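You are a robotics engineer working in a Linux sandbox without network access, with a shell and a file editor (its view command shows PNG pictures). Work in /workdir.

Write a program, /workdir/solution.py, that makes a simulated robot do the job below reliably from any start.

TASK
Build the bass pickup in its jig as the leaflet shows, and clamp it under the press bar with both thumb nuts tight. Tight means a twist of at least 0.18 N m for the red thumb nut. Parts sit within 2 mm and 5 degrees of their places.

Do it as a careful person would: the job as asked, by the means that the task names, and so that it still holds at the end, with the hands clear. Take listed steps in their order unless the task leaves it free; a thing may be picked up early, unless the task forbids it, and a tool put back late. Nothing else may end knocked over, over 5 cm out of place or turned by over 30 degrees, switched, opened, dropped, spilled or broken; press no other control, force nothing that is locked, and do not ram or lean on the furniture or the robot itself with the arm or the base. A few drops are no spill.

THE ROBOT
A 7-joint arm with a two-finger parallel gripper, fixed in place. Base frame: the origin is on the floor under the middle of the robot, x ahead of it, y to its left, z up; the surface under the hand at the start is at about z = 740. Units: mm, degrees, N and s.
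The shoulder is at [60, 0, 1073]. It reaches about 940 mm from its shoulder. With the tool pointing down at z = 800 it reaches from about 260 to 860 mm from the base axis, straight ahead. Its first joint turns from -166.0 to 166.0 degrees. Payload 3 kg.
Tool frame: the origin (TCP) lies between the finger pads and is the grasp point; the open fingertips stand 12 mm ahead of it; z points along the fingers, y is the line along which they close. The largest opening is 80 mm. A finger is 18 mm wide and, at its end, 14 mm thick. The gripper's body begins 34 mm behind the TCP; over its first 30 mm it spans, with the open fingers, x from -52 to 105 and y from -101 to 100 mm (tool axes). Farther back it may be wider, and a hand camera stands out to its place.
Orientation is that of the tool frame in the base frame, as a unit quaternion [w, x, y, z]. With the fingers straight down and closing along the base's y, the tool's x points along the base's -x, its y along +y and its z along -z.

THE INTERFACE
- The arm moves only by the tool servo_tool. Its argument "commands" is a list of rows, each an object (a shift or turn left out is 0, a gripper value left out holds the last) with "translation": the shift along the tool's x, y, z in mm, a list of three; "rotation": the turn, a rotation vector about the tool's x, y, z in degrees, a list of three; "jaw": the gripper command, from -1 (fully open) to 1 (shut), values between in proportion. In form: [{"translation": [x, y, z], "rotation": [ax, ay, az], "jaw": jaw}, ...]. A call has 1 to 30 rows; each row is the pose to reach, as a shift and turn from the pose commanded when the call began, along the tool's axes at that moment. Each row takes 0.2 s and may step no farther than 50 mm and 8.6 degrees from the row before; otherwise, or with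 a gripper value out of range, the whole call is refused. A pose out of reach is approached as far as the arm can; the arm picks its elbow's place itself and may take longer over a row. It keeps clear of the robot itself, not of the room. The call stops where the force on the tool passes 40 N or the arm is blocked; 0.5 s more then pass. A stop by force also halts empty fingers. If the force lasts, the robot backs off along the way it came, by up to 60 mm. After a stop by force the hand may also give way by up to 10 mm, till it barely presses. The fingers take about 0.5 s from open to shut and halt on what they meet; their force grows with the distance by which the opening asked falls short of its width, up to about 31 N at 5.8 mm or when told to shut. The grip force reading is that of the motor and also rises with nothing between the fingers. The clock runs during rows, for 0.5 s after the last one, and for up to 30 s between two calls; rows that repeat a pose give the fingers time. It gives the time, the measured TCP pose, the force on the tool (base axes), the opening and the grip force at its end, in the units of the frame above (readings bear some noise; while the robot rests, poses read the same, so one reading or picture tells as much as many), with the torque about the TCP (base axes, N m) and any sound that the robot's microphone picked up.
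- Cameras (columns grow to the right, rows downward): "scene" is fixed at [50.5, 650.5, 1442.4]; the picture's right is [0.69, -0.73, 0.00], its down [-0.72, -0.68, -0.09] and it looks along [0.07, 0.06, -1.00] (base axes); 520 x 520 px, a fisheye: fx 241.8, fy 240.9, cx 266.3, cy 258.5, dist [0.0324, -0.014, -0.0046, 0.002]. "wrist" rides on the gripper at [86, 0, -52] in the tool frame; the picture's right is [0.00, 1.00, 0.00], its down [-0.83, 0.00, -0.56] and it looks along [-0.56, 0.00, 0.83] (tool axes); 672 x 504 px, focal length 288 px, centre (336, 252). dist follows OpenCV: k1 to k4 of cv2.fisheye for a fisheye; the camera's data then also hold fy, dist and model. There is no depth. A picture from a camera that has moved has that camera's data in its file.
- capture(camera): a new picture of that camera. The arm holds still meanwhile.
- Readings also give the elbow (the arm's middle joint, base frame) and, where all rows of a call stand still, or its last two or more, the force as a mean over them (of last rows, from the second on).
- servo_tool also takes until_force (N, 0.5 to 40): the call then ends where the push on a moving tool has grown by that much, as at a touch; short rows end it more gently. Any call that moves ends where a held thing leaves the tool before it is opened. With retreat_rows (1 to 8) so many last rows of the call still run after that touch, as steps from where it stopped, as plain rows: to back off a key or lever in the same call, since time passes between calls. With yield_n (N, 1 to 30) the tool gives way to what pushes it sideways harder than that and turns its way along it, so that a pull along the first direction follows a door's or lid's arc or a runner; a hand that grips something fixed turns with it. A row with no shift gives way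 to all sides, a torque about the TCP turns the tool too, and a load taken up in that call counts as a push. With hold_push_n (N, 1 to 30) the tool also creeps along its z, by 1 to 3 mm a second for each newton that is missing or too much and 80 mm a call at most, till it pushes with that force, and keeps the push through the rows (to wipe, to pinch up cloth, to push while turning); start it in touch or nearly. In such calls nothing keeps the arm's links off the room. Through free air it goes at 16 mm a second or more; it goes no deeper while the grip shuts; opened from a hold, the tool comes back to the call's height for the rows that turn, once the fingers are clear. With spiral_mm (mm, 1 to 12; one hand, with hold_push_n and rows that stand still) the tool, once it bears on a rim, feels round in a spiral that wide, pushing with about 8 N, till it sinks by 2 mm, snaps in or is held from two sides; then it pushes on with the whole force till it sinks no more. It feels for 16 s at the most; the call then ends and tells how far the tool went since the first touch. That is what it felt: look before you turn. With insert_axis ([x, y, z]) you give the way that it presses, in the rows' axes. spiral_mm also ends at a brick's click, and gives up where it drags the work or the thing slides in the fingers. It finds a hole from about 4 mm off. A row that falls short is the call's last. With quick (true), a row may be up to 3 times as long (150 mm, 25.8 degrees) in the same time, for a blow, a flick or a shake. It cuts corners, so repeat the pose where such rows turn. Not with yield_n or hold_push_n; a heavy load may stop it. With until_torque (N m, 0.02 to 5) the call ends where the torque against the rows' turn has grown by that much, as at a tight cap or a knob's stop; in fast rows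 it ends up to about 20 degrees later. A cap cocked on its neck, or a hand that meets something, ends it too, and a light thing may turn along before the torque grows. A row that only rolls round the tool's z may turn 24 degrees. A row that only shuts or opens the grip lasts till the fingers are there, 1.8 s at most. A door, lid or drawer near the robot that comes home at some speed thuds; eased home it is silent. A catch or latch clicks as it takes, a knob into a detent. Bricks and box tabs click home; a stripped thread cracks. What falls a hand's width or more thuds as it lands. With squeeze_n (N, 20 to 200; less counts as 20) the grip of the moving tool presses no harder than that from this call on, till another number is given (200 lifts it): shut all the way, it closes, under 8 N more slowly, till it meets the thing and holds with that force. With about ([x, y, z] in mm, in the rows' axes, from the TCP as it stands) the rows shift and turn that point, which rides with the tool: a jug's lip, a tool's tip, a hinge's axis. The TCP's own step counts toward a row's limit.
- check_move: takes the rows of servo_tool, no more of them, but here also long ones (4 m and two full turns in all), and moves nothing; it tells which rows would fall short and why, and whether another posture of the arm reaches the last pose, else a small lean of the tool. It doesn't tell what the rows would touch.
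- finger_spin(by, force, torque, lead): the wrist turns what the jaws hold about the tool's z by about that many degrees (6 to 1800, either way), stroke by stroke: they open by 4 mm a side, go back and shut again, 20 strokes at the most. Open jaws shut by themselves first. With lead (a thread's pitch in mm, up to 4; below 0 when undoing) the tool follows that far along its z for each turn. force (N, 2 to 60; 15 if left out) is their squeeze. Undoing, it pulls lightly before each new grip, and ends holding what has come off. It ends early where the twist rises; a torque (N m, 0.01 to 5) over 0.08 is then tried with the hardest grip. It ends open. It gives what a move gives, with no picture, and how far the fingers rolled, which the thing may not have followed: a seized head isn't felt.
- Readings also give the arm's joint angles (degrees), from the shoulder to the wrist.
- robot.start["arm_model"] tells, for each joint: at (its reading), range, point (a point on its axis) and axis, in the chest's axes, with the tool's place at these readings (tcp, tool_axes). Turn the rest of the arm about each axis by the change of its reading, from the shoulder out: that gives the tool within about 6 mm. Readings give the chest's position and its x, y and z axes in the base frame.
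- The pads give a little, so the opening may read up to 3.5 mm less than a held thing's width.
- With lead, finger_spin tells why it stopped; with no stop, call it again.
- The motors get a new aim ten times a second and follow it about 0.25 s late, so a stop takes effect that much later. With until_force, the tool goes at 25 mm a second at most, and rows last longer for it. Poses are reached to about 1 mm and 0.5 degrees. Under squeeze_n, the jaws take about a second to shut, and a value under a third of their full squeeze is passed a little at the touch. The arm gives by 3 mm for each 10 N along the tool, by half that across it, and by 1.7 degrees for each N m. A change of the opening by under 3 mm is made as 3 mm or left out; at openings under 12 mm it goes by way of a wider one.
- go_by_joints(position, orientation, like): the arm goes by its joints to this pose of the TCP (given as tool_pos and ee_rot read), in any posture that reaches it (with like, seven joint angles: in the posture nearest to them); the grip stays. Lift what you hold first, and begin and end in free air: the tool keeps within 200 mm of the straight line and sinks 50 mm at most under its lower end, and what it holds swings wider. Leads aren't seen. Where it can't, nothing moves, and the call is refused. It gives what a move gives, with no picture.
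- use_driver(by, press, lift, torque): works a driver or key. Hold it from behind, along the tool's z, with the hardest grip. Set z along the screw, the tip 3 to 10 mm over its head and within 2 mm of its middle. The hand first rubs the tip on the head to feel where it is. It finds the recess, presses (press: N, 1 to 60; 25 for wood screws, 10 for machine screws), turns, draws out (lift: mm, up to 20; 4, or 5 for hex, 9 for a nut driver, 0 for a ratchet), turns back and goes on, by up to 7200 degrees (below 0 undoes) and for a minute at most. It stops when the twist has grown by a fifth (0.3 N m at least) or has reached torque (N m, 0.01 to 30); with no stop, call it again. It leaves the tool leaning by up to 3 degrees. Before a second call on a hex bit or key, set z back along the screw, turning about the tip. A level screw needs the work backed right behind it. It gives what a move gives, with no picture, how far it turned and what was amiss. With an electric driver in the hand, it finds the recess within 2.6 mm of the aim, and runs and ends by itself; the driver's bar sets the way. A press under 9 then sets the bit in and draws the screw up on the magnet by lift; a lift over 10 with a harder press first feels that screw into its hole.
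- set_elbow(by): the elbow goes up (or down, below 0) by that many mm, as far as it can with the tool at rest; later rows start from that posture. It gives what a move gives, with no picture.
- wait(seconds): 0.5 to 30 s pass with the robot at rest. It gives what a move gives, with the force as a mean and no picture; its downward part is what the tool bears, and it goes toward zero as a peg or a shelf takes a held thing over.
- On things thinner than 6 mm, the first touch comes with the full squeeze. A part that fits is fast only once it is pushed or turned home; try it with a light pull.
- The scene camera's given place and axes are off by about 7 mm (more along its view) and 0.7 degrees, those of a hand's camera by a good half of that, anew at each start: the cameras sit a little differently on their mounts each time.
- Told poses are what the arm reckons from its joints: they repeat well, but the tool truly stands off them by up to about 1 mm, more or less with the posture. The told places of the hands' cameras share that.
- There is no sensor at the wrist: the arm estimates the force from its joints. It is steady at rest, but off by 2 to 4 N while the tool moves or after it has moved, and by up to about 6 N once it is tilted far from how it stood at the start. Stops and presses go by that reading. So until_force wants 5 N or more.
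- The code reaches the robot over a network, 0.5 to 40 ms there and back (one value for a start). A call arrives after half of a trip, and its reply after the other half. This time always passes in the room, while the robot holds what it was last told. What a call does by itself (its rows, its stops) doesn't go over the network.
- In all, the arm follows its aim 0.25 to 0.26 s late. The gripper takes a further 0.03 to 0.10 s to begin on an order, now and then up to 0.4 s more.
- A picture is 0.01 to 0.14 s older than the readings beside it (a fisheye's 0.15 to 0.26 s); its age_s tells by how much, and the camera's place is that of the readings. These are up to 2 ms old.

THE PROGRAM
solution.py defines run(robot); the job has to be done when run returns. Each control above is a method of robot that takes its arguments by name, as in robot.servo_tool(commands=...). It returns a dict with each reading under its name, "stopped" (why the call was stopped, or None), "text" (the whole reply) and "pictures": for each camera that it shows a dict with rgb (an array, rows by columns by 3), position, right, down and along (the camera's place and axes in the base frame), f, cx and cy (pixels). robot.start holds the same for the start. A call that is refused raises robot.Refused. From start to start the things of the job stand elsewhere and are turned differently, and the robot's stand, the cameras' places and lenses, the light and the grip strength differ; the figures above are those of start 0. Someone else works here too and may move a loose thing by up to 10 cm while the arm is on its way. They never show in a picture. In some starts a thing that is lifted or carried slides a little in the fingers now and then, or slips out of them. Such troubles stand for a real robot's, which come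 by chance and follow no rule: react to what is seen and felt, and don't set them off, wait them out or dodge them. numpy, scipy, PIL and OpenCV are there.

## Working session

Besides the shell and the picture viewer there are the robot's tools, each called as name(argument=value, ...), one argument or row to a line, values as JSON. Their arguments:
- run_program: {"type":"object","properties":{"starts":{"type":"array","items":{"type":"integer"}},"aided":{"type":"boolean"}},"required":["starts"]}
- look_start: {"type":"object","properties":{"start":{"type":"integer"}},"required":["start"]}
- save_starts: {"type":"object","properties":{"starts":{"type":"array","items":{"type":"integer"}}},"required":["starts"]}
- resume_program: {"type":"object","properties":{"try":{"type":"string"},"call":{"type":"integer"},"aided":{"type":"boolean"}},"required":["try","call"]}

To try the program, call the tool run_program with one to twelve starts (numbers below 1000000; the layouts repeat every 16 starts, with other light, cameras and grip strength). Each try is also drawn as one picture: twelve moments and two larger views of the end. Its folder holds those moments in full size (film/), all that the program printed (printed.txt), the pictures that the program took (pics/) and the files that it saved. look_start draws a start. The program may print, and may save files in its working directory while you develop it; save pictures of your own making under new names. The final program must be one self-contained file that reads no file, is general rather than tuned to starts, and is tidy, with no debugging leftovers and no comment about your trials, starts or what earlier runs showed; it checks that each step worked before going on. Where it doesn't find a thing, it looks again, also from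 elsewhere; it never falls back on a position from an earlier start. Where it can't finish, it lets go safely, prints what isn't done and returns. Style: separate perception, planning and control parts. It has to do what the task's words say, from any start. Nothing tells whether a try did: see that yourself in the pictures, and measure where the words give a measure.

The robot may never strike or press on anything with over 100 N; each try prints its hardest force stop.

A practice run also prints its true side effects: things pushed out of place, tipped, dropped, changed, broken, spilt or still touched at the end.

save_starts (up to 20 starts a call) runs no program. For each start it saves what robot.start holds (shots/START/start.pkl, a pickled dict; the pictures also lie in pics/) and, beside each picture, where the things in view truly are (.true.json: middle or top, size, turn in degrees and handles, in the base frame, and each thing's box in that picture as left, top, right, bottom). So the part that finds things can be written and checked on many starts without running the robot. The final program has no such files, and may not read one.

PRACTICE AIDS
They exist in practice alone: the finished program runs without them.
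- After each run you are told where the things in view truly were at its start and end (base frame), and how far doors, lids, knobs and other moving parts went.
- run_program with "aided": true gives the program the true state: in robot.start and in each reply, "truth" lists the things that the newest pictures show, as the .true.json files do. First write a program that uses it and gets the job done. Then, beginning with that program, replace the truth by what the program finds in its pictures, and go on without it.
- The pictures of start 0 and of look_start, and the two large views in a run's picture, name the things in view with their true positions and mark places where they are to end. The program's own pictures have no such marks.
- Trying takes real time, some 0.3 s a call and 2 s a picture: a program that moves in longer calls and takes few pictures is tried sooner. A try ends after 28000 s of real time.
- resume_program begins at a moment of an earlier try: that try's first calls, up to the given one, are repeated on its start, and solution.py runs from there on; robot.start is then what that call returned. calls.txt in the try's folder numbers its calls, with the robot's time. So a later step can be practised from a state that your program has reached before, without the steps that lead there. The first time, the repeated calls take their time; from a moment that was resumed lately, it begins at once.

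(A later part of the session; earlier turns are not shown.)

```bash
cd /workdir && cat src/50_arm.py src/60_job.py
```

```text
# ======================================================================================================================
# Control
# ======================================================================================================================

class Setback(Exception):
    """A step didn't work; it can be tried again after a look round."""


class Stuck(Exception):
    """The job can't go on."""


STILL = np.zeros(6)
TOUCH_FORCE = 6.0


class Arm:
    """Moves the hand and keeps its latest readings."""

    def __init__(self, robot):
        self.robot, self.camera = robot, Camera()
        self.read(robot.start)

    def read(self, reply):
        w, x, y, z = reply['ee_rot']
        self.pose = frame(reply['tool_pos'], Rotation.from_quat([x, y, z, w]).as_matrix())
        self.opening, self.joints = reply['grip_width'], np.array(reply['joint angles'])
        self.force, self.torque = np.array(reply['contact_force']), np.array(reply['wrist_torque'])
        self.stopped, self.text = reply['stopped'], reply['text']

    def call(self, control, **arguments):
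        try:
            return getattr(self.robot, control)(**arguments)
        except self.robot.Refused as refusal:
            raise Setback(f'the robot refused a call ({refusal})') from None

    def look(self):
        return View(self.call('capture', camera='wrist')['pictures']['wrist'], self.pose, self.opening, self.camera)

    def send(self, steps, opening=None, **options):
        """One call, with rows given as steps from where the tool stands."""
        rows = [{'translation': step[:3].tolist(), 'rotation': step[3:].tolist()} for step in np.array(steps, float)]
        if opening is not None:
            for row in rows:
                row['jaw'] = float(np.clip(1 - opening / 40, -1, 1))
        self.read(self.call('servo_tool', commands=rows, **options))

    def follow(self, poses, opening=None, **options):
        """Goes through the poses, a row for each. Tells whether the arm got to the last one."""
        for first in range(0, len(poses), 27):
            part = poses[first:first + 27]
            part = line(self.pose, part[0], 48)[:-1][:3] + part
            self.send([step_between(self.pose, pose) for pose in part], opening, **options)
            if self.stopped or distance(self.pose, part[-1]) > 12:
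                return False
        return True

    def move(self, poses, opening=None):
        """Goes through poses in free air."""
        if poses and not self.follow(poses + poses[-1:], opening):
            raise Setback(f'a move fell short ({self.stopped or "out of reach"})')

    def move_to(self, goal, opening=None, pace=20.0):
        self.move(line(self.pose, goal, pace), opening)

    def settle(self, goal, tolerance=0.5):
        for _ in range(2):
            if distance(self.pose, goal) > tolerance:
                self.move_to(goal)

    def lower(self, depth, pace=1.0, force=TOUCH_FORCE):
        """Goes straight down by depth, or until the hand meets something. Gives how far it is short."""
        goal = shift(z=-depth) @ self.pose
        self.follow(line(self.pose, goal, pace), until_force=force)
        return self.pose[2, 3] - goal[2, 3]

    def rise(self, height, opening=None, pace=10.0):
        self.move_to(shift(z=height) @ self.pose, opening, pace)

    def set_opening(self, opening):
        self.send([STILL] * 3, opening)

    def holds(self, shape):
        """Whether the shut fingers stand far enough apart for such a part. The pads give a little."""
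        return self.opening > 2 * shape.half[1] - 6

    def downward(self):
        return (-self.pose[2, :3]).tolist()

    def feel_for_hole(self):
        self.send([STILL] * 2, hold_push_n=8, spiral_mm=3, insert_axis=self.downward())

    def slide(self, poses):
        """Goes through the poses while it presses down."""
        return self.follow(poses, hold_push_n=8, insert_axis=self.downward())

    def spin(self, torque):
        """Runs a nut down its thread for some turns. Tells whether its twist rose."""
        self.read(self.call('finger_spin', by=1440, force=15, torque=torque, lead=1.0))
        return self.stopped is not None

    def twists(self, angle):
        """Turns the hand clockwise by this angle in six steps. Gives the twist that it reads after each."""
        readings = []
        for _ in range(6):
            self.send([np.r_[0, 0, 0, 0, 0, angle / 6]] * 2)
            readings.append(self.torque[2])
        return readings

    def raise_elbow(self):
        """Puts the elbow back up, as planning takes it to be."""
        if abs(self.joints[2]) > 22:
            self.read(self.call('set_elbow', by=300))

    def unwind(self, pose):
        """Goes to a pose in free air by the joints, into the posture that planning takes the arm to have."""
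        x, y, z, w = Rotation.from_matrix(pose[:3, :3]).as_quat().tolist()
        position, like = pose[:3, 3].tolist(), arm_joints(pose).tolist()
        self.read(self.call('go_by_joints', position=position, orientation=[w, x, y, z], like=like))


# ======================================================================================================================
# The job
# ======================================================================================================================

@dataclass
class Step:
    shape: Shape
    base: int                     # the step whose part this one is set on, or None for the jig
    seat: np.ndarray              # in the frame of that part
    entry: float                  # how high over its seat the part comes clear of all that is below it


STEPS = ([Step(PLATE, None, shift(), 2.3)]
         + [Step(COIL, 0, shift(0, side * ROW_Y, PLATE.height), entry) for side, entry in ((1, 9.1), (-1, COIL.height))]
         + [Step(MAGNET, coil, shift(x), COIL.height) for coil in (1, 2) for x in BORE_X]
         + [Step(COVER, 0, shift(z=PLATE.height), MAGNET.height),
            Step(BAR, None, shift(z=SLEEVE_TOP), STUD_TOP - SLEEVE_TOP)]
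         + [Step(NUT, None, shift(side * STUD_X, 0, SLEEVE_TOP + BAR.height), 11.1) for side in SIDES])

# Tool poses in polar form from which the bench is seen; bearings count from the jig's.
SURVEY = ([(bearing, 370, 1010, 0, 0, 0) for bearing in (54, 27, 0, -27, -54)]
          + [(bearing, 695, 980, 0, 0, 0) for bearing in (-62, -37, -12, 12, 37, 62)]
          + [(bearing, 740, 1000, 0, -12, 175) for bearing in (60, 36, 12, -12, -36, -60)])
# Yaw from the jig's bearing, lean and distance of the close views of the jig.
CLOSE_VIEWS = [(180, 5, 160), (180, -20, 170), (90, -25, 190), (90, 20, 170),
               (0, -10, 170), (0, 15, 160), (-70, -25, 190)]
# Where a part is offered to its seat, in turn, until it goes in.
PROBES = [(0, 0), (0, 0), (0.9, 0), (-0.9, 0), (0, 0.8), (0, -0.8), (1.7, 0), (-1.7, 0)]
TIGHT = 0.18                      # N m
TWIST_NOISE = 0.2                 # N m that the highest of a few readings may be too high
NUT_LOBE = 30.0                   # degrees from one lobe of a nut to the next
NUT_ON_THREAD = 6.0               # how high over the bar a nut is when its thread meets the stud's


class Job:
    def __init__(self, robot):
        self.arm = Arm(robot)
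        self.bench = self.outline = None
        self.held = None          # the part in the fingers, with its pose in the tool frame
        self.drift = np.eye(4)    # how far the arm's reckoning is off while the hand is over the jig
        self.mishaps = []         # views of the place of the last setback, with their area
        self.to_do = [f'fit a {step.shape.name}' for step in STEPS] + ['tighten a thumb nut'] * 2

    # ---- Moving about ----

    def planner(self, without=None):
        return Planner(self.bench.things(without), self.bench.table_z)

    def go(self, goal, opening=None):
        """Takes the hand, and what it holds, to the goal by a clear way."""
        start, hand = self.arm.pose, swept_hand(max(opening or 0, self.arm.opening))
        if self.held:
            poses = self.planner().low_route(start, goal, hand + self.held.solids())
        else:
            poses = self.planner().route(start, goal, hand)
        if poses is None:
            raise Setback('there is no clear way for the hand')
        self.arm.move(poses, opening)

    def straighten_arm(self):
        """Raises the elbow. Where the shoulder has swung round instead, it is turned back high over the bench."""
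        arm = self.arm
        arm.raise_elbow()
        if abs(arm.joints[2]) > 70:
            here = to_polar(arm.pose)
            clear, high = np.r_[here[:2], max(here[2], 880), here[3:]], np.r_[here[0], 580, 1020, 0, 0, here[5]]
            arm.follow(sweep(here, clear) + sweep(clear, high))
            if arm.pose[2, 3] > 960:
                arm.unwind(from_polar([here[0], 600, 1020, 0, 0, 0]))

    def look_from_above(self, polar):
        """A view from high over the bench, where nothing is in the way."""
        self.straighten_arm()
        self.arm.move(sweep(to_polar(self.arm.pose), np.array(polar, float)), 80)
        return self.arm.look()

    def look_from(self, poses):
        """Views from those of the poses that the hand can get to."""
        views, planner = [], self.planner()
        for pose in poses:
            if planner.leeway(pose, 80) >= ROOMY and planner.route(self.arm.pose, pose, swept_hand(80)) is not None:
                self.go(pose, 80)
                views.append(self.arm.look())
        return views

    # ---- Finding things ----

    def find_jig(self):
        for radius, bearing in itertools.product((620, 450), (20, 45, 70, 95, -5, -30, -55, -80)):
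            fit = fit_jig(self.look_from_above((bearing, radius, 980, 0, 0, 0)))
            if fit:
                return fit.pose
        raise Stuck('the jig is not to be found')

    def survey(self, bearing):
        return [self.look_from_above(np.add(polar, (bearing, 0, 0, 0, 0, 0))) for polar in SURVEY]

    def take_stock(self):
        """Finds the jig, calibrates the camera on it, and finds the leaflet and all loose things."""
        jig, views = self.find_jig(), []
        for aside in (0, 10, -8):
            views += self.survey(bearing_of(jig) + aside)
            far = best_views(views, JIG, jig, 8)
            rough = calibrate(self.arm.camera, far, jig)
            leaflet = rough is not None and find_leaflet(views, rough, rough[2, 3] - JIG_HEIGHT)
            if leaflet:
                break
        else:
            raise Stuck('the jig and its leaflet are not clearly seen')
        self.bench = Bench(rough, leaflet)
        close = self.look_from([looking_at(rough[:3, 3], bearing_of(rough) + yaw, lean, away)
                                for yaw, lean, away in CLOSE_VIEWS])
        jig = calibrate(self.arm.camera, far + close, rough)
        self.bench = Bench(rough if jig is None else jig, leaflet)
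        self.bench.update(views, BENCH_AREA)
        self.outline = self.bench.outline()

    def look_around(self, place):
        """Brings what is known of the things round this place up to date. Gives the views and the area they cover."""
        poses, radius, z = [], min(radius_of(place), 760), self.bench.table_z + 190
        for spin in (-70, 0, 90, 175):
            spots = [from_polar([bearing_of(place), radius - inward, z, 0, 0, spin]) for inward in (0, 50, 100)]
            poses += [pose for pose in spots if self.planner().leeway(pose, 80) >= ROOMY][:1]
        views, area = self.look_from(poses), square(place[:3, 3], 150)
        self.bench.update(views, area)
        return views, area

    def search_bench(self, shape):
        """Looks for a part all over the bench, and on top of the jig and the holders."""
        bench = self.bench
        for aside in (-10, 8):
            self.go(from_polar([bearing_of(self.arm.pose), 500, 1000, 0, 0, 0]), 80)
            bench.update(self.survey(bearing_of(bench.jig.pose) + aside), BENCH_AREA)
            for support in [bench.jig] + bench.lying_about(HOLDER) + bench.lying_about(REST):
                if not bench.lying_about(shape):
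                    bench.add_strays(*self.look_around(support.pose))
            if bench.lying_about(shape):
                return
        raise Stuck(f'no {shape.name} is to be found')

    def sight(self, thing):
        """Checks in a new picture that the thing is where it was, and sharpens its pose and those of its neighbours."""
        views = [self.arm.look()]
        if not self.bench.refit(thing, views):
            self.bench.loose.remove(thing)
            raise Setback(f'the {thing.shape.name} is no longer where it was')
        for other in self.bench.loose:
            if other is not thing and distance(other.pose, thing.pose) < 60 + other.shape.half[0] + thing.shape.half[0]:
                self.bench.refit(other, views, 1.0)

    # ---- Taking and moving parts ----

    def over(self, tool, opening, thing):
        """The tool pose raised until the fingers are just clear of the thing and of any other loose one."""
        top = max(apply(pose, corners(a_box))[:, 2].max() for pose, a_box in thing.solids())
        return shift(z=max(top + 6, self.bench.table_z + SAFE_HEIGHT) - lowest_point(hand_solids(tool, opening))) @ tool

    def take(self, thing, grasp):
        """Grips and lifts a loose thing. Tells whether it did, as a close look may show that the grasp won't do."""
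        arm, shape = self.arm, thing.shape
        self.go(self.over(thing.pose @ grasp.tool, grasp.opening, thing), grasp.opening)
        self.sight(thing)
        tool = thing.pose @ grasp.tool
        if self.planner(thing).leeway(tool, grasp.opening) < LEAST_GAP - 0.7:
            return False
        arm.settle(self.over(tool, grasp.opening, thing), 0.7)
        feel_bench = lowest_point(hand_solids(tool, grasp.opening)) < self.bench.table_z + 1
        if arm.lower(arm.pose[2, 3] - tool[2, 3], 2.0) > 2.5:
            raise Setback(f'the fingers met something beside the {shape.name}')
        self.sight(thing)
        tool = thing.pose @ grasp.tool
        if feel_bench:
            arm.settle(shift(z=0.7) @ tool, 1.0)
            arm.lower(4.0, 0.5)
            arm.rise(0.7)
        else:
            arm.settle(tool, 0.8)
        arm.set_opening(0)
        if not arm.holds(shape) or arm.opening > (grasp.opening - 5 if thing.fallen else 2 * shape.half[1] + 1.5):
            raise Setback(f'the fingers missed the {shape.name}')
        self.bench.loose.remove(thing)
        self.held = as_gripped(thing, arm.pose)
        arm.rise(CARRY_HEIGHT)
        if not held_crosswise(self.held):
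            self.measure_hold(arm.look(), 3.0 if tilt_of(inverse(POINT_DOWN) @ grasp.tool) > 3 else 1.0)
        return True

    def measure_hold(self, view, sway=1.0):
        hold = fit_hold(self.held, view, sway)
        if hold is None:
            raise Setback(f'the {self.held.shape.name} is not seen in the fingers')
        self.held.pose = hold

    def let_go(self):
        self.arm.set_opening(self.arm.opening + 8)
        self.held = None

    def set_down(self, avoiding=()):
        """Sets the held part down at a free place, away from the things to avoid."""
        arm, held = self.arm, self.held
        spot = self.planner().free_place(held, arm.pose, arm.opening + 10, self.outline, avoiding)
        if spot is None:
            raise Stuck(f'there is no free place for the {held.shape.name}')
        released, resting = release_poses(held)
        self.go(shift(z=8) @ spot @ released @ inverse(held.pose))
        arm.lower(11.0)
        self.let_go()
        placed = Thing(held.shape, level(*spot[:2, 3], self.bench.table_z, yaw_of(spot)) @ resting)
        self.bench.loose.append(placed)
        arm.rise(SAFE_HEIGHT)
        if placed.fallen:
            self.look_around(spot)

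    def drag(self, thing, poses):
        """Slides a flat thing over the bench under the shut fingertips."""
        arm, planned = self.arm, thing.pose
        self.go(self.over(poses[0], 0, thing), 50)
        self.sight(thing)
        if distance(thing.pose, planned) > 4:
            return
        arm.set_opening(0)
        arm.lower(arm.pose[2, 3] - poses[0][2, 3] - 4, 2.0)
        if not -5 < arm.lower(8.0) - 4 < 4:
            raise Setback(f'the fingertips did not land on the {thing.shape.name}')
        way = [shift(z=arm.pose[2, 3] - poses[0][2, 3]) @ pose for pose in poses]
        arm.slide([pose for a, b in itertools.pairwise(way) for pose in line(a, b, 5)])
        thing.pose = level(*(thing.pose + arm.pose - poses[0])[:2, 3], self.bench.table_z, yaw_of(thing.pose))
        arm.rise(SAFE_HEIGHT)
        self.look_around(thing.pose)

    def fetch(self, shape):
        """Gets a part of this shape into the fingers, held as fitting it needs."""
        for _ in range(10):
            if not self.bench.lying_about(shape):
                self.search_bench(shape)
            self.straighten_arm()
            move = next_move(self.bench, shape)
            if move is None:
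                self.look_around(self.bench.lying_about(shape)[0].pose)
                raise Setback(f'the {shape.name} is out of reach')
            if move.grasp is None:
                self.drag(move.thing, move.poses)
            elif self.take(move.thing, move.grasp):
                if self.held.shape is shape and fit_for_fitting(self.held):
                    return
                self.set_down(avoiding=[] if self.held.shape.name == shape.name else self.bench.lying_about(shape))
        raise Setback(f'there is no good hold of the {shape.name}')

    # ---- Fitting parts ----

    def seat_of(self, step):
        return (self.bench.jig if step.base is None else self.bench.built[step.base]).pose @ step.seat

    def look_at_jig(self):
        """A picture over the jig. Where it shows the fence, it also tells how far the arm's reckoning is off here."""
        view, jig = self.arm.look(), self.bench.jig
        held = [Thing(self.held.shape, view.tool @ self.held.pose)] if self.held else []
        solids = jig.solids()[2:] + solids_of(self.bench.built + held)
        fit = fit_pose(JIG, self.drift @ jig.pose, [view], (0.7, 0.7, 0.5, 0, 0, 0.2), solids, search=False)
        if fit.quality > 0.7 and fit.share > 0.15:
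            self.drift = fit.pose @ inverse(jig.pose)
        return view

    def line_up(self, pose):
        """Brings the held part to this pose over the jig, by sight."""
        self.measure_hold(self.look_at_jig())
        self.arm.settle(self.drift @ pose @ inverse(self.held.pose), 0.45)

    def height_over(self, seat):
        return (inverse(self.drift @ seat) @ self.arm.pose @ self.held.pose)[2, 3]

    def insert(self, step):
        """Lowers the held part into its seat, as far as the fingers can go."""
        arm, seat = self.arm, self.seat_of(step)
        hover = seat @ shift(z=step.entry + 2.5)
        self.go(shift(z=6) @ self.drift @ hover @ inverse(self.held.pose))
        arm.move_to(self.drift @ hover @ inverse(self.held.pose))
        for attempt, aside in enumerate(PROBES):
            self.line_up(hover @ shift(*aside))
            end = NUT_ON_THREAD if step.shape is NUT else self.planner().lowest_hold(self.held, seat)
            if end > step.entry - 2:
                raise Setback(f'the {step.shape.name} has slid too far in the fingers')
            arm.lower(self.height_over(seat) - end + (2.0 if end < 1 or step.shape is NUT else 0))
            if self.height_over(seat) > end + 1.2:
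                arm.lower(self.height_over(seat) - end + 0.5)
            if self.height_over(seat) > end + 1.2 and attempt in (1, 4) and step.shape is not MAGNET:
                arm.feel_for_hole()
            if self.height_over(seat) < end + 1.2:
                return
            arm.move_to(self.drift @ hover @ inverse(self.held.pose), pace=5.0)
        raise Setback(f'the {step.shape.name} did not go in')

    def look_at_seat(self, step, proud):
        """Fits the step's part to a picture of its seat, over which it may stand proud by about that much."""
        seat, shape = self.seat_of(step), step.shape
        self.go(shift(z=max(shape.height, 14) + FINGERTIP + 22) @ seat @ POINT_DOWN, 80)
        self.bench.built.append(Thing(shape, seat))
        view = self.look_at_jig()
        self.bench.built.pop()
        spread = (0.4, 0.4, proud, 0, 0, 0) if shape.round else (0.5, 0.5, proud, 1, 1, 1)
        solids = solids_of(self.bench.things())
        fit = fit_pose(shape, self.drift @ seat, [view], spread, solids)
        if abs(step_between(self.drift @ seat, fit.pose)[2]) < 1.5 and shape is not NUT and fit.quality > 0.4:
            spread = (0.3, 0.3, 0, 0, 0, 0 if shape.round else 0.3)
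            flat = fit_pose(shape, self.drift @ seat, [view], spread, solids, search=False)
            fit = flat if flat.quality > fit.quality - 0.1 else fit
        return Fit(inverse(self.drift) @ fit.pose, fit.quality)

    def seen_in_place(self, step):
        """The pose of the step's part if a picture shows it in its seat, else None."""
        fit = self.look_at_seat(step, 2.0)
        off = step_between(self.seat_of(step), fit.pose)
        clear = fit.quality > (0.42 if step.shape.round else 0.6)
        return fit.pose if clear and np.linalg.norm(off[:3]) < 1.8 and np.linalg.norm(off[3:]) < 3 else None

    def straddle(self, nut, spin):
        """Puts the open fingers round a nut that sits on its stud."""
        grasp = grip(NUT, GRIP_HEIGHT[NUT])
        tool = from_polar(np.r_[to_polar(self.drift @ nut @ grasp.tool)[:3], 0, 0, spin])
        self.go(shift(z=NUT.height) @ tool, grasp.opening)
        if self.arm.lower(NUT.height, 2.0) > 2.5:
            raise Setback('the fingers met something beside the thumb nut')

    def screw_on(self, step):
        """Runs the held nut down until it bears on the bar."""
        seat, self.held = self.seat_of(step), None
        for _ in range(4):
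            for _ in range(3):
                if self.arm.spin(TIGHT + 0.07):
                    break
            self.arm.set_opening(grip(NUT, GRIP_HEIGHT[NUT]).opening)
            self.straighten_arm()
            fit = self.look_at_seat(step, 4.0)
            height = step_between(seat, fit.pose)[2]
            if fit.quality < 0.4 or height < 1:
                return
            self.straddle(seat @ shift(z=height), 90)

    def tighten(self, nut):
        """Turns a nut with the hardest grip, a lobe at a time, until it is surely tight. Gives the twist reached.

        Once the pads slip, the twist peaks at each lobe. Single readings are coarse, so lobes are averaged.
        """
        arm, idle, twists = self.arm, [], []
        for _ in range(5):
            self.straddle(nut.pose, 185)
            idle += arm.twists(NUT_LOBE) + arm.twists(NUT_LOBE)
            arm.set_opening(0)
            lobes, surely = [], 0.0
            while surely < TIGHT and to_polar(arm.pose)[5] > -70:
                lobes.append(arm.twists(NUT_LOBE))
                twist = np.mean(lobes, axis=0).max() - np.mean(idle)
                surely = twist - TWIST_NOISE / math.sqrt(len(lobes))
            twists.append(twist)
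            arm.set_opening(arm.opening + 14)
            if surely >= TIGHT:
                return twist
        return max(twists)

    def clamp(self, slack):
        """Tightens the nuts in the list, and strikes those that are tight off it."""
        for nut in list(slack):
            twist = self.tighten(nut)
            if twist >= TIGHT:
                print(f'A thumb nut is tight at about {twist:.2f} N m.')
                slack.remove(nut)
                self.to_do.pop(0)
        if slack:
            raise Setback('a thumb nut reads too little twist')
        self.go(shift(z=130) @ self.bench.jig.pose @ POINT_DOWN, 80)

    def fit(self, step):
        """Fits one part and sees that it is in its place."""
        pose = self.seen_in_place(step) if self.bench.missing(step.shape) else None
        if pose is None:
            while self.mishaps:
                self.bench.add_strays(*self.mishaps.pop())
            self.fetch(step.shape)
            self.insert(step)
            if step.shape is NUT:
                self.screw_on(step)
            else:
                self.let_go()
            pose = self.seen_in_place(step)
        if pose is None:
            raise Setback(f'the {step.shape.name} is not seen in its place')
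        self.bench.built.append(Thing(step.shape, pose))

    # ---- The whole job ----

    def free_hand(self):
        """Lifts the hand clear after a setback, and sets down what it still holds."""
        arm = self.arm
        if self.held and not arm.holds(self.held.shape):
            self.held = None
        if not self.held:
            arm.set_opening(min(80, arm.opening + 8) if arm.opening > 5 else 14)
        arm.follow(line(arm.pose, shift(z=SAFE_HEIGHT) @ arm.pose, 10))
        if self.held:
            self.set_down()

    def recover(self):
        place = self.arm.pose
        self.free_hand()
        self.straighten_arm()
        if self.outline is not None:
            self.mishaps = [self.look_around(place)]

    def persist(self, action, *arguments, attempts=8):
        """Does something, and tries it again after each setback."""
        for attempt in range(1, attempts + 1):
            try:
                if attempt > 1:
                    self.recover()
                return action(*arguments)
            except Setback as setback:
                if attempt == attempts:
                    raise Stuck(setback) from None
                print(f'Trying again: {setback}.')

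    def carry_out(self):
        self.persist(self.take_stock, attempts=3)
        for step in STEPS:
            self.persist(self.fit, step)
            self.to_do.pop(0)
        self.persist(self.clamp, self.bench.built[-2:], attempts=4)

    def withdraw(self):
        """Leaves the hand empty and clear of the work. What it can't carry away, it lets go right under it."""
        try:
            self.free_hand()
        except (Setback, Stuck):
            if self.held:
                self.arm.lower(self.arm.pose[2, 3] - self.bench.table_z, 2.0)
                self.let_go()
        self.arm.follow(line(self.arm.pose, shift(z=70) @ self.arm.pose, 15))


def run(robot):
    job = Job(robot)
    try:
        job.carry_out()
        print('The pickup is built and clamped.')
    except Stuck as stuck:
        left = ', '.join(f'{task} ({count})' for task, count in collections.Counter(job.to_do).items())
        print(f'Stopped: {stuck}. Not done: {left}.')
    job.withdraw()
```

```bash
cd /workdir && cat dev/x12.py dev/drop.py dev/dbg.py dev/t43.py dev/sim.py dev/util.py dev/build.py dev/ed.py dev/lg.sh
```

```text
def run(robot):
    job = Job(robot); arm = job.arm; job.take_stock(); bench = job.bench; rng = np.random.default_rng(1)
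    first_nut = min(bench.lying_about(NUT), key=lambda t: t.pose[1, 3]); bench.loose.remove(first_nut)
    place = np.array([490.0, -270.0]); notes = []
    YAW = next(y for y in (60, 45, 75, 90, 30, 120, 0, 150) if all(job.planner().leeway(finger_edge((*place, 742), y + d, l), 40) > 5 for l in (-49, 31) for d in (-10, 10)))
    print('yaw', YAW)
    pickle.dump(dict(table_z=bench.table_z, solids=solids_of(bench.things())), open('bench.pkl', 'wb'))
    def truth(near):
        job.go(pointing_down((*near, 830), YAW), 80)
        ts = [t for t in robot.capture(camera='wrist')['truth'] if 'nut' in t['name']]
        return min(ts, key=lambda t: math.dist(t['centre'][:2], near))
    def record(t, tag):
        first = _n[0]; c = np.array(t['centre'])
        job.look_from([from_polar([bearing_of(level(*c)), radius_of(level(*c)), 930, 0, 0, s]) for s in (-70, 0, 90, 175)])
        far = _n[0]
        poses = [finger_edge((*c[:2], bench.table_z + SAFE_HEIGHT + 3), rng.uniform(0, 360), lean) for lean in (0, 0, -49, -49, 0, -49)]
        job.look_from([p for p in poses if job.planner().leeway(p, 80) > 0][:3])
        notes.append(dict(tag=tag, truth=t, far=range(first, far), close=range(far, _n[0]))); pickle.dump(notes, open('notes.pkl', 'wb'))
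    def tip(t, yaw, lean0, lean1, drop=0.0):
        c = np.array(t['centre']); tilt = t['tilt']
        height = 0.8 if tilt > 150 else (4.5 if tilt < 20 else 8.0)
        tool = finger_edge((*c[:2], bench.table_z + height), yaw, lean0)
        job.go(shift(z=27) @ tool, 40); arm.lower(27, 2.0); arm.set_opening(0); width = arm.opening
        pivot = apply(inverse(arm.pose), c); arm.rise(29)
        goal = pointing_down((0, 0, 0), yaw, lean1); goal = shift(*(np.r_[place, bench.table_z + 26] - apply(goal, pivot))) @ goal
        arm.move(sweep(to_polar(arm.pose), to_polar(shift(z=15) @ goal), 25))
        if drop: arm.move_to(shift(z=drop - 16) @ goal)
        else: arm.move_to(goal); arm.lower(20)
        arm.set_opening(arm.opening + 8); arm.rise(30)
        u = truth(place); print('tip', tilt, lean0, lean1, drop, 'width %.1f' % width, '->', u['tilt'], u['centre'], u['yaw'], flush=True)
        return u
    t = truth(first_nut.pose[:2, 3]); print(t); record(t, 'start')
    for k in range(7):
        t = tip(t, YAW, -49, 31); record(t, 'tip')
    for k in range(8):
        if 20 < t['tilt'] < 150: t = tip(t, YAW, -49, 31)
        if 20 < t['tilt'] < 150: break
        t = tip(t, YAW, -45, rng.uniform(-30, 31), 35); record(t, 'drop')
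        if math.dist(t['centre'][:2], place) > 70: break
# practice only: lets go of parts on the way, to exercise the recovery
_R = [None]; _dropped = set(); _insert = Job.insert
def insert(self, step):
    r = _R[0] = _R[0] or np.random.default_rng(int(self.arm.look().image.sum()) % 100000)
    k = [i for i, s in enumerate(STEPS) if s is step][0]
    if k not in _dropped:
        _dropped.add(k)
        if r.random() < 0.45:
            arm = self.arm; goal = self.seat_of(step) @ shift(z=step.entry + 8.5) @ inverse(self.held.pose)
            poses = self.planner().low_route(arm.pose, goal, swept_hand(arm.opening) + self.held.solids())
            marks = [t for t in self.bench.things() if t.shape in (JIG, HOLDER, REST)]
            near = [i for i, p in enumerate(poses[:-2]) if min(math.dist(p[:2, 3], t.pose[:2, 3]) for t in marks) < 90]
            i = r.choice(near) if near and r.random() < 0.7 else r.integers(max(1, len(poses) - 2))
            log('DROP', step.shape.name, poses[i][:3, 3], 'jig frame', apply(inverse(self.bench.jig.pose), poses[i][:3, 3]))
            rows = [{'translation': s[:3].tolist(), 'rotation': s[3:].tolist()} for s in (step_between(arm.pose, p) for p in poses[:i + 2])][:30]
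            for row in rows[max(0, len(rows) - 3):]: row['jaw'] = float(1 - (arm.opening + 8) / 40)
            arm.read(arm.robot.servo_tool(commands=rows)); arm.set_opening(0)
            raise Setback('practice drop of the ' + step.shape.name)
    return _insert(self, step)
Job.insert = insert
_forced = [0]; _move_for = move_for
def move_for(bench, things):
    mv = _move_for(bench, things)
    if mv and mv.thing.fallen and _forced[0] < 2 and _R[0].random() < 0.5:
        angle = int(_R[0].choice([20, 30, 45, 60, 75, 90, 90, 120, 150])); _forced[0] += 1
        grips = fallen_grips((angle,)); grips = [(_R[0].uniform(0, 12), g) for _, g in grips]
        g = Planner(bench.things(mv.thing), bench.table_z).best_grasp(mv.thing, grips)
        if g: log('FORCED', angle, apply(inverse(g.tool), (0, 0, 9.5)), 'lean', round(tilt_of(mv.thing.pose @ g.tool @ POINT_DOWN))); return Move(mv.thing, grasp=g)
    return mv
import pickle, re, time, traceback
np.set_printoptions(precision=1, suppress=True, linewidth=220)
_log = open('log.txt', 'w'); _n = [0]; _depth = [0]; _calls = [0]
def log(*a): print(' ' * _depth[0], *a, file=_log, flush=True)
def _short(x):
    if isinstance(x, Thing) and x.fallen: c = x.pose @ inverse(ON_ITS_SIDE); return f'{x.shape.name}_@{c[:3, 3]}/y{yaw_of(c):.0f}/t{tilt_of(c):.0f}'
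    if isinstance(x, Thing): return f'{x.shape.name}@{x.pose[:3, 3]}/y{yaw_of(x.pose):.0f}/t{tilt_of(x.pose):.0f}'
    if isinstance(x, Shape): return x.name
    if isinstance(x, Step): return x.shape.name
    if isinstance(x, Grasp): return f'G{x.tool[:3, 3]} y{yaw_of(x.tool @ POINT_DOWN):.0f} t{tilt_of(x.tool @ POINT_DOWN):.0f} o{x.opening:.0f}'
    if isinstance(x, np.ndarray) and x.shape == (4, 4): return str(x[:3, 3])
    if isinstance(x, (float, np.floating)): return f'{x:.2f}' if abs(x) < 1 else f'{x:.1f}'
    if isinstance(x, (list, tuple)): return f'[{len(x)}]'
    if isinstance(x, View): return 'view'
    return str(x)[:30]
def _wrap(cls, name):
    f = getattr(cls, name)
    def g(self, *a, **k):
        log(f'{name}({", ".join(map(_short, a))}) #{_calls[0]}'); _depth[0] += 1
        try:
            r = f(self, *a, **k)
            if r is not None and not isinstance(r, list): log('->', _short(r))
            return r
        except Exception as e:
            if not hasattr(e, 'told'): e.told = 1; log('!!', repr(e))
            raise
        finally: _depth[0] -= 1
    setattr(cls, name, g)
for _m in 'take_stock look_around search_bench take set_down drag insert seen_in_place screw_on recover fit tighten withdraw find_astray'.split():
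    if hasattr(Job, _m): _wrap(Job, _m)
for _m in 'lower feel_for_hole slide spin'.split(): _wrap(Arm, _m)
_settle = Arm.settle
def settle(self, goal, *a, **k):
    before = self.pose; _settle(self, goal, *a, **k)
    if traceback.extract_stack(limit=2)[0].name == 'line_up': log('lined', step_between(goal, before)[[0, 1, 5]], step_between(goal, self.pose)[[0, 1, 3, 4, 5]]); self.lined = goal
Arm.settle = settle
_lower = Arm.lower
def lower(self, *a, **k):
    r = _lower(self, *a, **k)
    if traceback.extract_stack(limit=2)[0].name == 'insert': log('aside', step_between(self.lined, self.pose)[[0, 1, 3, 4, 5]])
    return r
Arm.lower = lower
_look = Arm.look
def look(self):
    v = _look(self); _calls[0] += 1; v.n = _n[0]; _n[0] += 1
    pickle.dump(dict(png=cv2.imencode('.png', v.image.astype(np.uint8))[1], f=v.focal, cx=v.centre[0] + .5, cy=v.centre[1] + .5, tool=v.tool, opening=v.opening, mount=v.camera.mount), open(f'v_{v.n:03d}.pkl', 'wb'))
    return v
Arm.look = look
_read = Arm.read
def read(self, reply):
    _read(self, reply); _calls[0] += 1 if hasattr(self, 'began') else 0; self.began = 1
    extra = [l for l in self.text.split('\n') if ': [' not in l and not l.startswith(('time_s', 'grip_width', 'gripper_force', 'chest'))]
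    if extra or self.stopped: log('   *', f"t{reply['time_s']:.0f}", self.pose[:3, 3], 'F', self.force, 'o', self.opening, str(extra)[:260])
Arm.read = read
_fit = fit_pose
def fit_pose(shape, guess, views, spread, solids=(), search=True):
    r = _fit(shape, guess, views, spread, solids, search)
    who = traceback.extract_stack(limit=2)[0].name
    if who in ('look_at_seat', 'look_at_jig') or (who == 'fit_hold' and (spread[1] < 0.45 or r.quality > 0.6)) or (who == 'refit' and spread[0] > 1.5):
        log(f'fit {who} v{getattr(views[0] if len(views) else 0, "n", -1)} {shape.name} q{r.quality:.2f} s{r.share:.2f}', step_between(guess, r.pose))
    return r
_update = Bench.update
def update(self, views, area):
    before = list(self.loose); _update(self, views, area)
    same = lambda t, ts: any(u.shape is t.shape and distance(u.pose, t.pose) < 4 for u in ts)
    log('update', [v.n for v in views][::max(1, len(views) - 1)], 'new:', [_short(t) for t in self.loose if not same(t, before)], 'gone:', [_short(t) for t in before if not same(t, self.loose)])
Bench.update = update
_elbow = Arm.raise_elbow
def raise_elbow(self):
    j, p = self.joints, self.pose; _elbow(self)
    if j is not self.joints: log('elbow', j, self.joints, step_between(p, self.pose)[:3])
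Arm.raise_elbow = raise_elbow
_run = run
def run(robot):
    t = time.time()
    try: _run(robot)
    except Exception: log(traceback.format_exc()); raise
    finally: print('real time %.0f s, %d calls, %d pictures' % (time.time() - t, _calls[0], _n[0]))
_stray = find_stray
def find_stray(app, views, *a):
    t = time.process_time(); r = _stray(app, views, *a); log('STRAY', app.shape.name, [v.n for v in views], _short(r), f'{time.process_time() - t:.0f}s'); return r
import sys, time; sys.path.insert(0,'dev')
from util import *; m=load_lib(globals()); np.set_printoptions(precision=1, suppress=True, linewidth=200)
run = sys.argv[1]
notes = pickle.load(open(f'runs/{run}/notes.pkl','rb')); tz = pickle.load(open(f'runs/{run}/bench.pkl','rb'))['table_z']
def show(f): return f'{f.quality:.2f} t{tilt_of(f.pose):.0f} {apply(f.pose, (0,0,7.5)) - c} y{math.degrees(math.atan2(-f.pose[0,1], f.pose[1,1])):.0f}'
for n in notes:
    c = np.array(n['truth']['centre']); far = [load_view(f'runs/{run}/v_{k:03d}.pkl') for k in n['far']]; close = [load_view(f'runs/{run}/v_{k:03d}.pkl') for k in n['close']]
    t = time.process_time(); found = list(find_tipped_nuts(far, square(c, 150), tz, [Thing(HOLDER, level(0, 0, 0))])); t = time.process_time() - t
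    print('tilt', n['truth']['tilt'], 'found', [show(Fit(x.pose)) for x in found], f'{t:.1f}s')
    guess = level(c[0] + 3, c[1] - 2, tz); t = time.process_time()
    print('   far', show(fit_nut(guess, far[:3], [])), '| close', [show(fit_nut(guess, [v], [])) for v in close], f'{time.process_time() - t:.1f}s')
"""Offline run of the fetch logic (things teleport). sim.py real|shuffled first last"""
import sys,time; sys.path.insert(0,'dev')
from util import *; m=load_lib(globals()); import inv; from top import top
np.set_printoptions(precision=0,suppress=True,linewidth=200)
S=dict(inv.S,leaflet=LEAFLET,coil=COIL)
REAL={}
for run in sorted(glob.glob('runs/*/bench.pkl')): REAL[int(run.split('start')[1].split('/')[0])%16]=[Thing(S[n],p) for n,p in pickle.load(open(run,'rb'))]
def bench_of(ts):
    b=Bench(ts[0].pose,[t for t in ts if t.shape is LEAFLET][0]); b.loose=[t for t in ts if t.shape not in (JIG,LEAFLET)]; return b
POOL={s:[] for s in PARTS}
for ts in REAL.values():
    j=bench_of(ts).jig.pose
    for t in ts:
        if t.shape in PARTS: POOL[t.shape].append(apply(inverse(j),t.pose[:3,3])[:2])
def layout(kind,n):
    r=np.random.default_rng(n); ts=[Thing(t.shape,t.pose.copy()) for t in REAL[n%16]]
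    if kind=='real':
        for t in ts:
            if t.shape is LEAFLET: t.pose=shift(*r.normal(0,1.2,2))@t.pose
            elif t.shape is not JIG and tilt_of(t.pose)<3: t.pose=shift(*r.normal(0,0.7,2))@t.pose
        return bench_of(ts)
    b=bench_of([t for t in ts if t.shape not in PARTS]); leaf=b.fixed[1].pose; foot=level(*leaf[:3,3],yaw_of(leaf))
    for shape in (BAR,PLATE,COVER,COIL,COIL,NUT,NUT)+(MAGNET,)*8:
        while True:
            xy=POOL[shape][r.integers(len(POOL[shape]))]+r.normal(0,25,2); p=level(*apply(b.jig.pose,(*xy,0))[:2],b.table_z,r.uniform(0,360)); t=Thing(shape,p)
            if kind=='fallen' and shape is MAGNET and r.random()<0.3: t.pose=p@ON_ITS_SIDE
            if 320<radius_of(p)<870 and Room(t.solids()).clearance(Room(solids_of(b.things())+[(foot,box((-212,212),(0,300),(-10,30)))]))>15: break
        b.loose.append(t)
    return b
WAYS=[]
def play(b):
    outline=b.outline(); msg=[]; tz=b.table_z
    for step in STEPS:
        shape=step.shape; over=b.jig.pose@shift(z=50)@grip(shape,5).tool; at=over
        for _ in range(12):
            t0=time.time(); mv=next_move(b,shape); dt=time.time()-t0
            if mv is None: return False,msg+[f'STUCK {shape.name} r{radius_of(b.lying_about(shape)[0].pose):.0f} {dt:.0f}s']
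            th=mv.thing; tag=th.shape.name[:4]+('*' if th.shape is not shape else '')+('_' if th.fallen else '')
            if mv.poses:
                if Planner(b.things(),tz).route(at,shift(z=20)@mv.poses[0],swept_hand(50)) is None: return False,msg+['NOROUTE drag '+tag]
                th.pose=level(*(th.pose+mv.poses[-1]-mv.poses[0])[:2,3],tz,yaw_of(th.pose)); at=shift(z=27)@mv.poses[-1]
                msg.append(f'drag {tag} {len(mv.poses)*8} {dt:.0f}s'); continue
            tool=th.pose@mv.grasp.tool
            if Planner(b.things(),tz).route(at,shift(z=27)@tool,swept_hand(mv.grasp.opening)) is None: return False,msg+['NOROUTE to '+tag]
            b.loose.remove(th); held=as_gripped(th,tool); P=Planner(b.things(),tz); at=shift(z=29)@tool
            if th.shape is shape and fit_for_fitting(held):
                way=P.low_route(at,over,swept_hand(2*shape.half[1])+held.solids()); WAYS.append((shape.name,at,way))
                if way is None: return False,msg+['NOROUTE back '+tag]
                break
            spot=P.free_place(held,at,mv.grasp.opening+3,outline,[] if th.shape is shape else b.lying_about(shape))
            if spot is None: return False,msg+['NOPLACE '+tag]
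            rel,rest=release_poses(held); goal=shift(z=8)@spot@rel@inverse(held.pose)
            if P.low_route(at,goal,swept_hand(2*th.shape.half[1])+held.solids()) is None: return False,msg+['NOROUTE place '+tag]
            b.loose.append(Thing(th.shape,level(*spot[:2,3],tz,yaw_of(spot))@rest)); at=shift(z=20)@goal; msg.append(f'move {tag}'+'X'*bool(held_crosswise(held)))
        else: return False,msg+['LOOP '+shape.name]
    return True,msg
if __name__=='__main__':
    for n in (range(int(sys.argv[2]),int(sys.argv[3])) if len(sys.argv)==4 else map(int,sys.argv[2].split(','))):
        b=layout(sys.argv[1],n); t0=time.time(); ok,msg=play(b); print(n,n%16,'ok ' if ok else 'BAD',f'{time.time()-t0:.0f}s','; '.join(msg),flush=True)
        if not ok: pickle.dump([(t.shape.name,t.pose) for t in b.things()],open(f'/tmp/bad_{sys.argv[1]}{n}.pkl','wb'))
import glob, pickle, sys, numpy as np, cv2
sys.path.insert(0, '/workdir/dev')
from sheet import sheet
def source(names=None):
    return ''.join(open(f).read() for f in sorted(glob.glob('/workdir/src/*.py')) if names is None or any(n in f for n in names))
def load_lib(g):
    import types
    m = types.ModuleType('lib'); sys.modules['lib'] = m
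    open('/tmp/lib.py', 'w').write(source())
    exec(compile(source(), '/tmp/lib.py', 'exec'), m.__dict__)
    g.update({k: v for k, v in m.__dict__.items() if not k.startswith('__')}); return m
def draw(view, things, scale=3, margin=25, solids=(), gamma=0.8, full=False, text=None):
    import lib
    pts = [lib.Edges(view, s, p, solids).pixels for s, p in things]
    allp = np.vstack(pts) if pts else np.zeros((0, 2))
    if full or not len(allp): lo, hi = np.array([0, 0]), np.array([672, 504])
    else: lo = np.maximum(allp.min(0) - margin, 0).astype(int); hi = np.minimum(allp.max(0) + margin, [672, 504]).astype(int)
    im = cv2.resize((255 * (view.image[lo[1]:hi[1], lo[0]:hi[0]].clip(0, 255) / 255) ** gamma).astype(np.uint8), None, fx=scale, fy=scale, interpolation=cv2.INTER_CUBIC)
    for k, uv in enumerate(pts):
        for a in (uv - lo + 0.5) * scale - 0.5: cv2.circle(im, (int(a[0] * 16), int(a[1] * 16)), int(8 + 5 * scale), [(0, 255, 0), (255, 0, 255), (0, 255, 255)][k % 3], -1, cv2.LINE_AA, 4)
    if text: cv2.putText(im, text, (3, 14), 0, 0.5, (255, 255, 0), 1, cv2.LINE_AA)
    return im
def load_view(path, camera=None):
    import lib
    d = pickle.load(open(path, 'rb'))
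    if 'png' in d: d['rgb'] = cv2.imdecode(d['png'], 1)
    if camera is None:
        camera = lib.Camera(); camera.mount = d['mount']
    return lib.View(d, d['tool'], d['opening'], camera)
"""build.py [extra.py ...]: solution.py = src/*.py + extras"""
import sys; sys.path.insert(0,'/workdir/dev')
from util import source
open('/workdir/solution.py','w').write(source()+''.join('\n\n'+open(f).read() for f in sys.argv[1:]))
compile(open('/workdir/solution.py').read(),'solution.py','exec')
def sub(path, old, new):
    path = '/workdir/' + path; s = open(path).read(); assert s.count(old) == 1, (path, old, s.count(old)); open(path, 'w').write(s.replace(old, new))
def between(path, first, until, new):
    path = '/workdir/' + path; s = open(path).read(); assert s.count(first) == 1, (first, s.count(first)); a = s.index(first); b = s.index(until, a + 1) if until else len(s); open(path, 'w').write(s[:a] + new + s[b:])
#!/bin/bash
# lg.sh run [from] [to]
sed -e "s/, 'stops so far[^']*'//; s/'stops so far[^']*'\(, \)\?//" runs/$1/log.txt | grep -v "\[\]$\|look_at_jig\|elbow\|far as the arm can: row 1'\]" | sed -e 's/(the readings are from after the stop); the commanded pose is now the measured one//; s/^ *//; s/the force on the tool changed by as much as was asked; the commanded pose now lies on the row.s line, as far along as the tool got/touch/; s/stopped: the twist at the wrist rose to the torque asked for/twist/' | awk '/^->/{printf " %s", $0; next}{printf "\n%s", $0}' | cut -c1-${W:-170} | sed -n "${2:-1},${3:-2000}p"
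```

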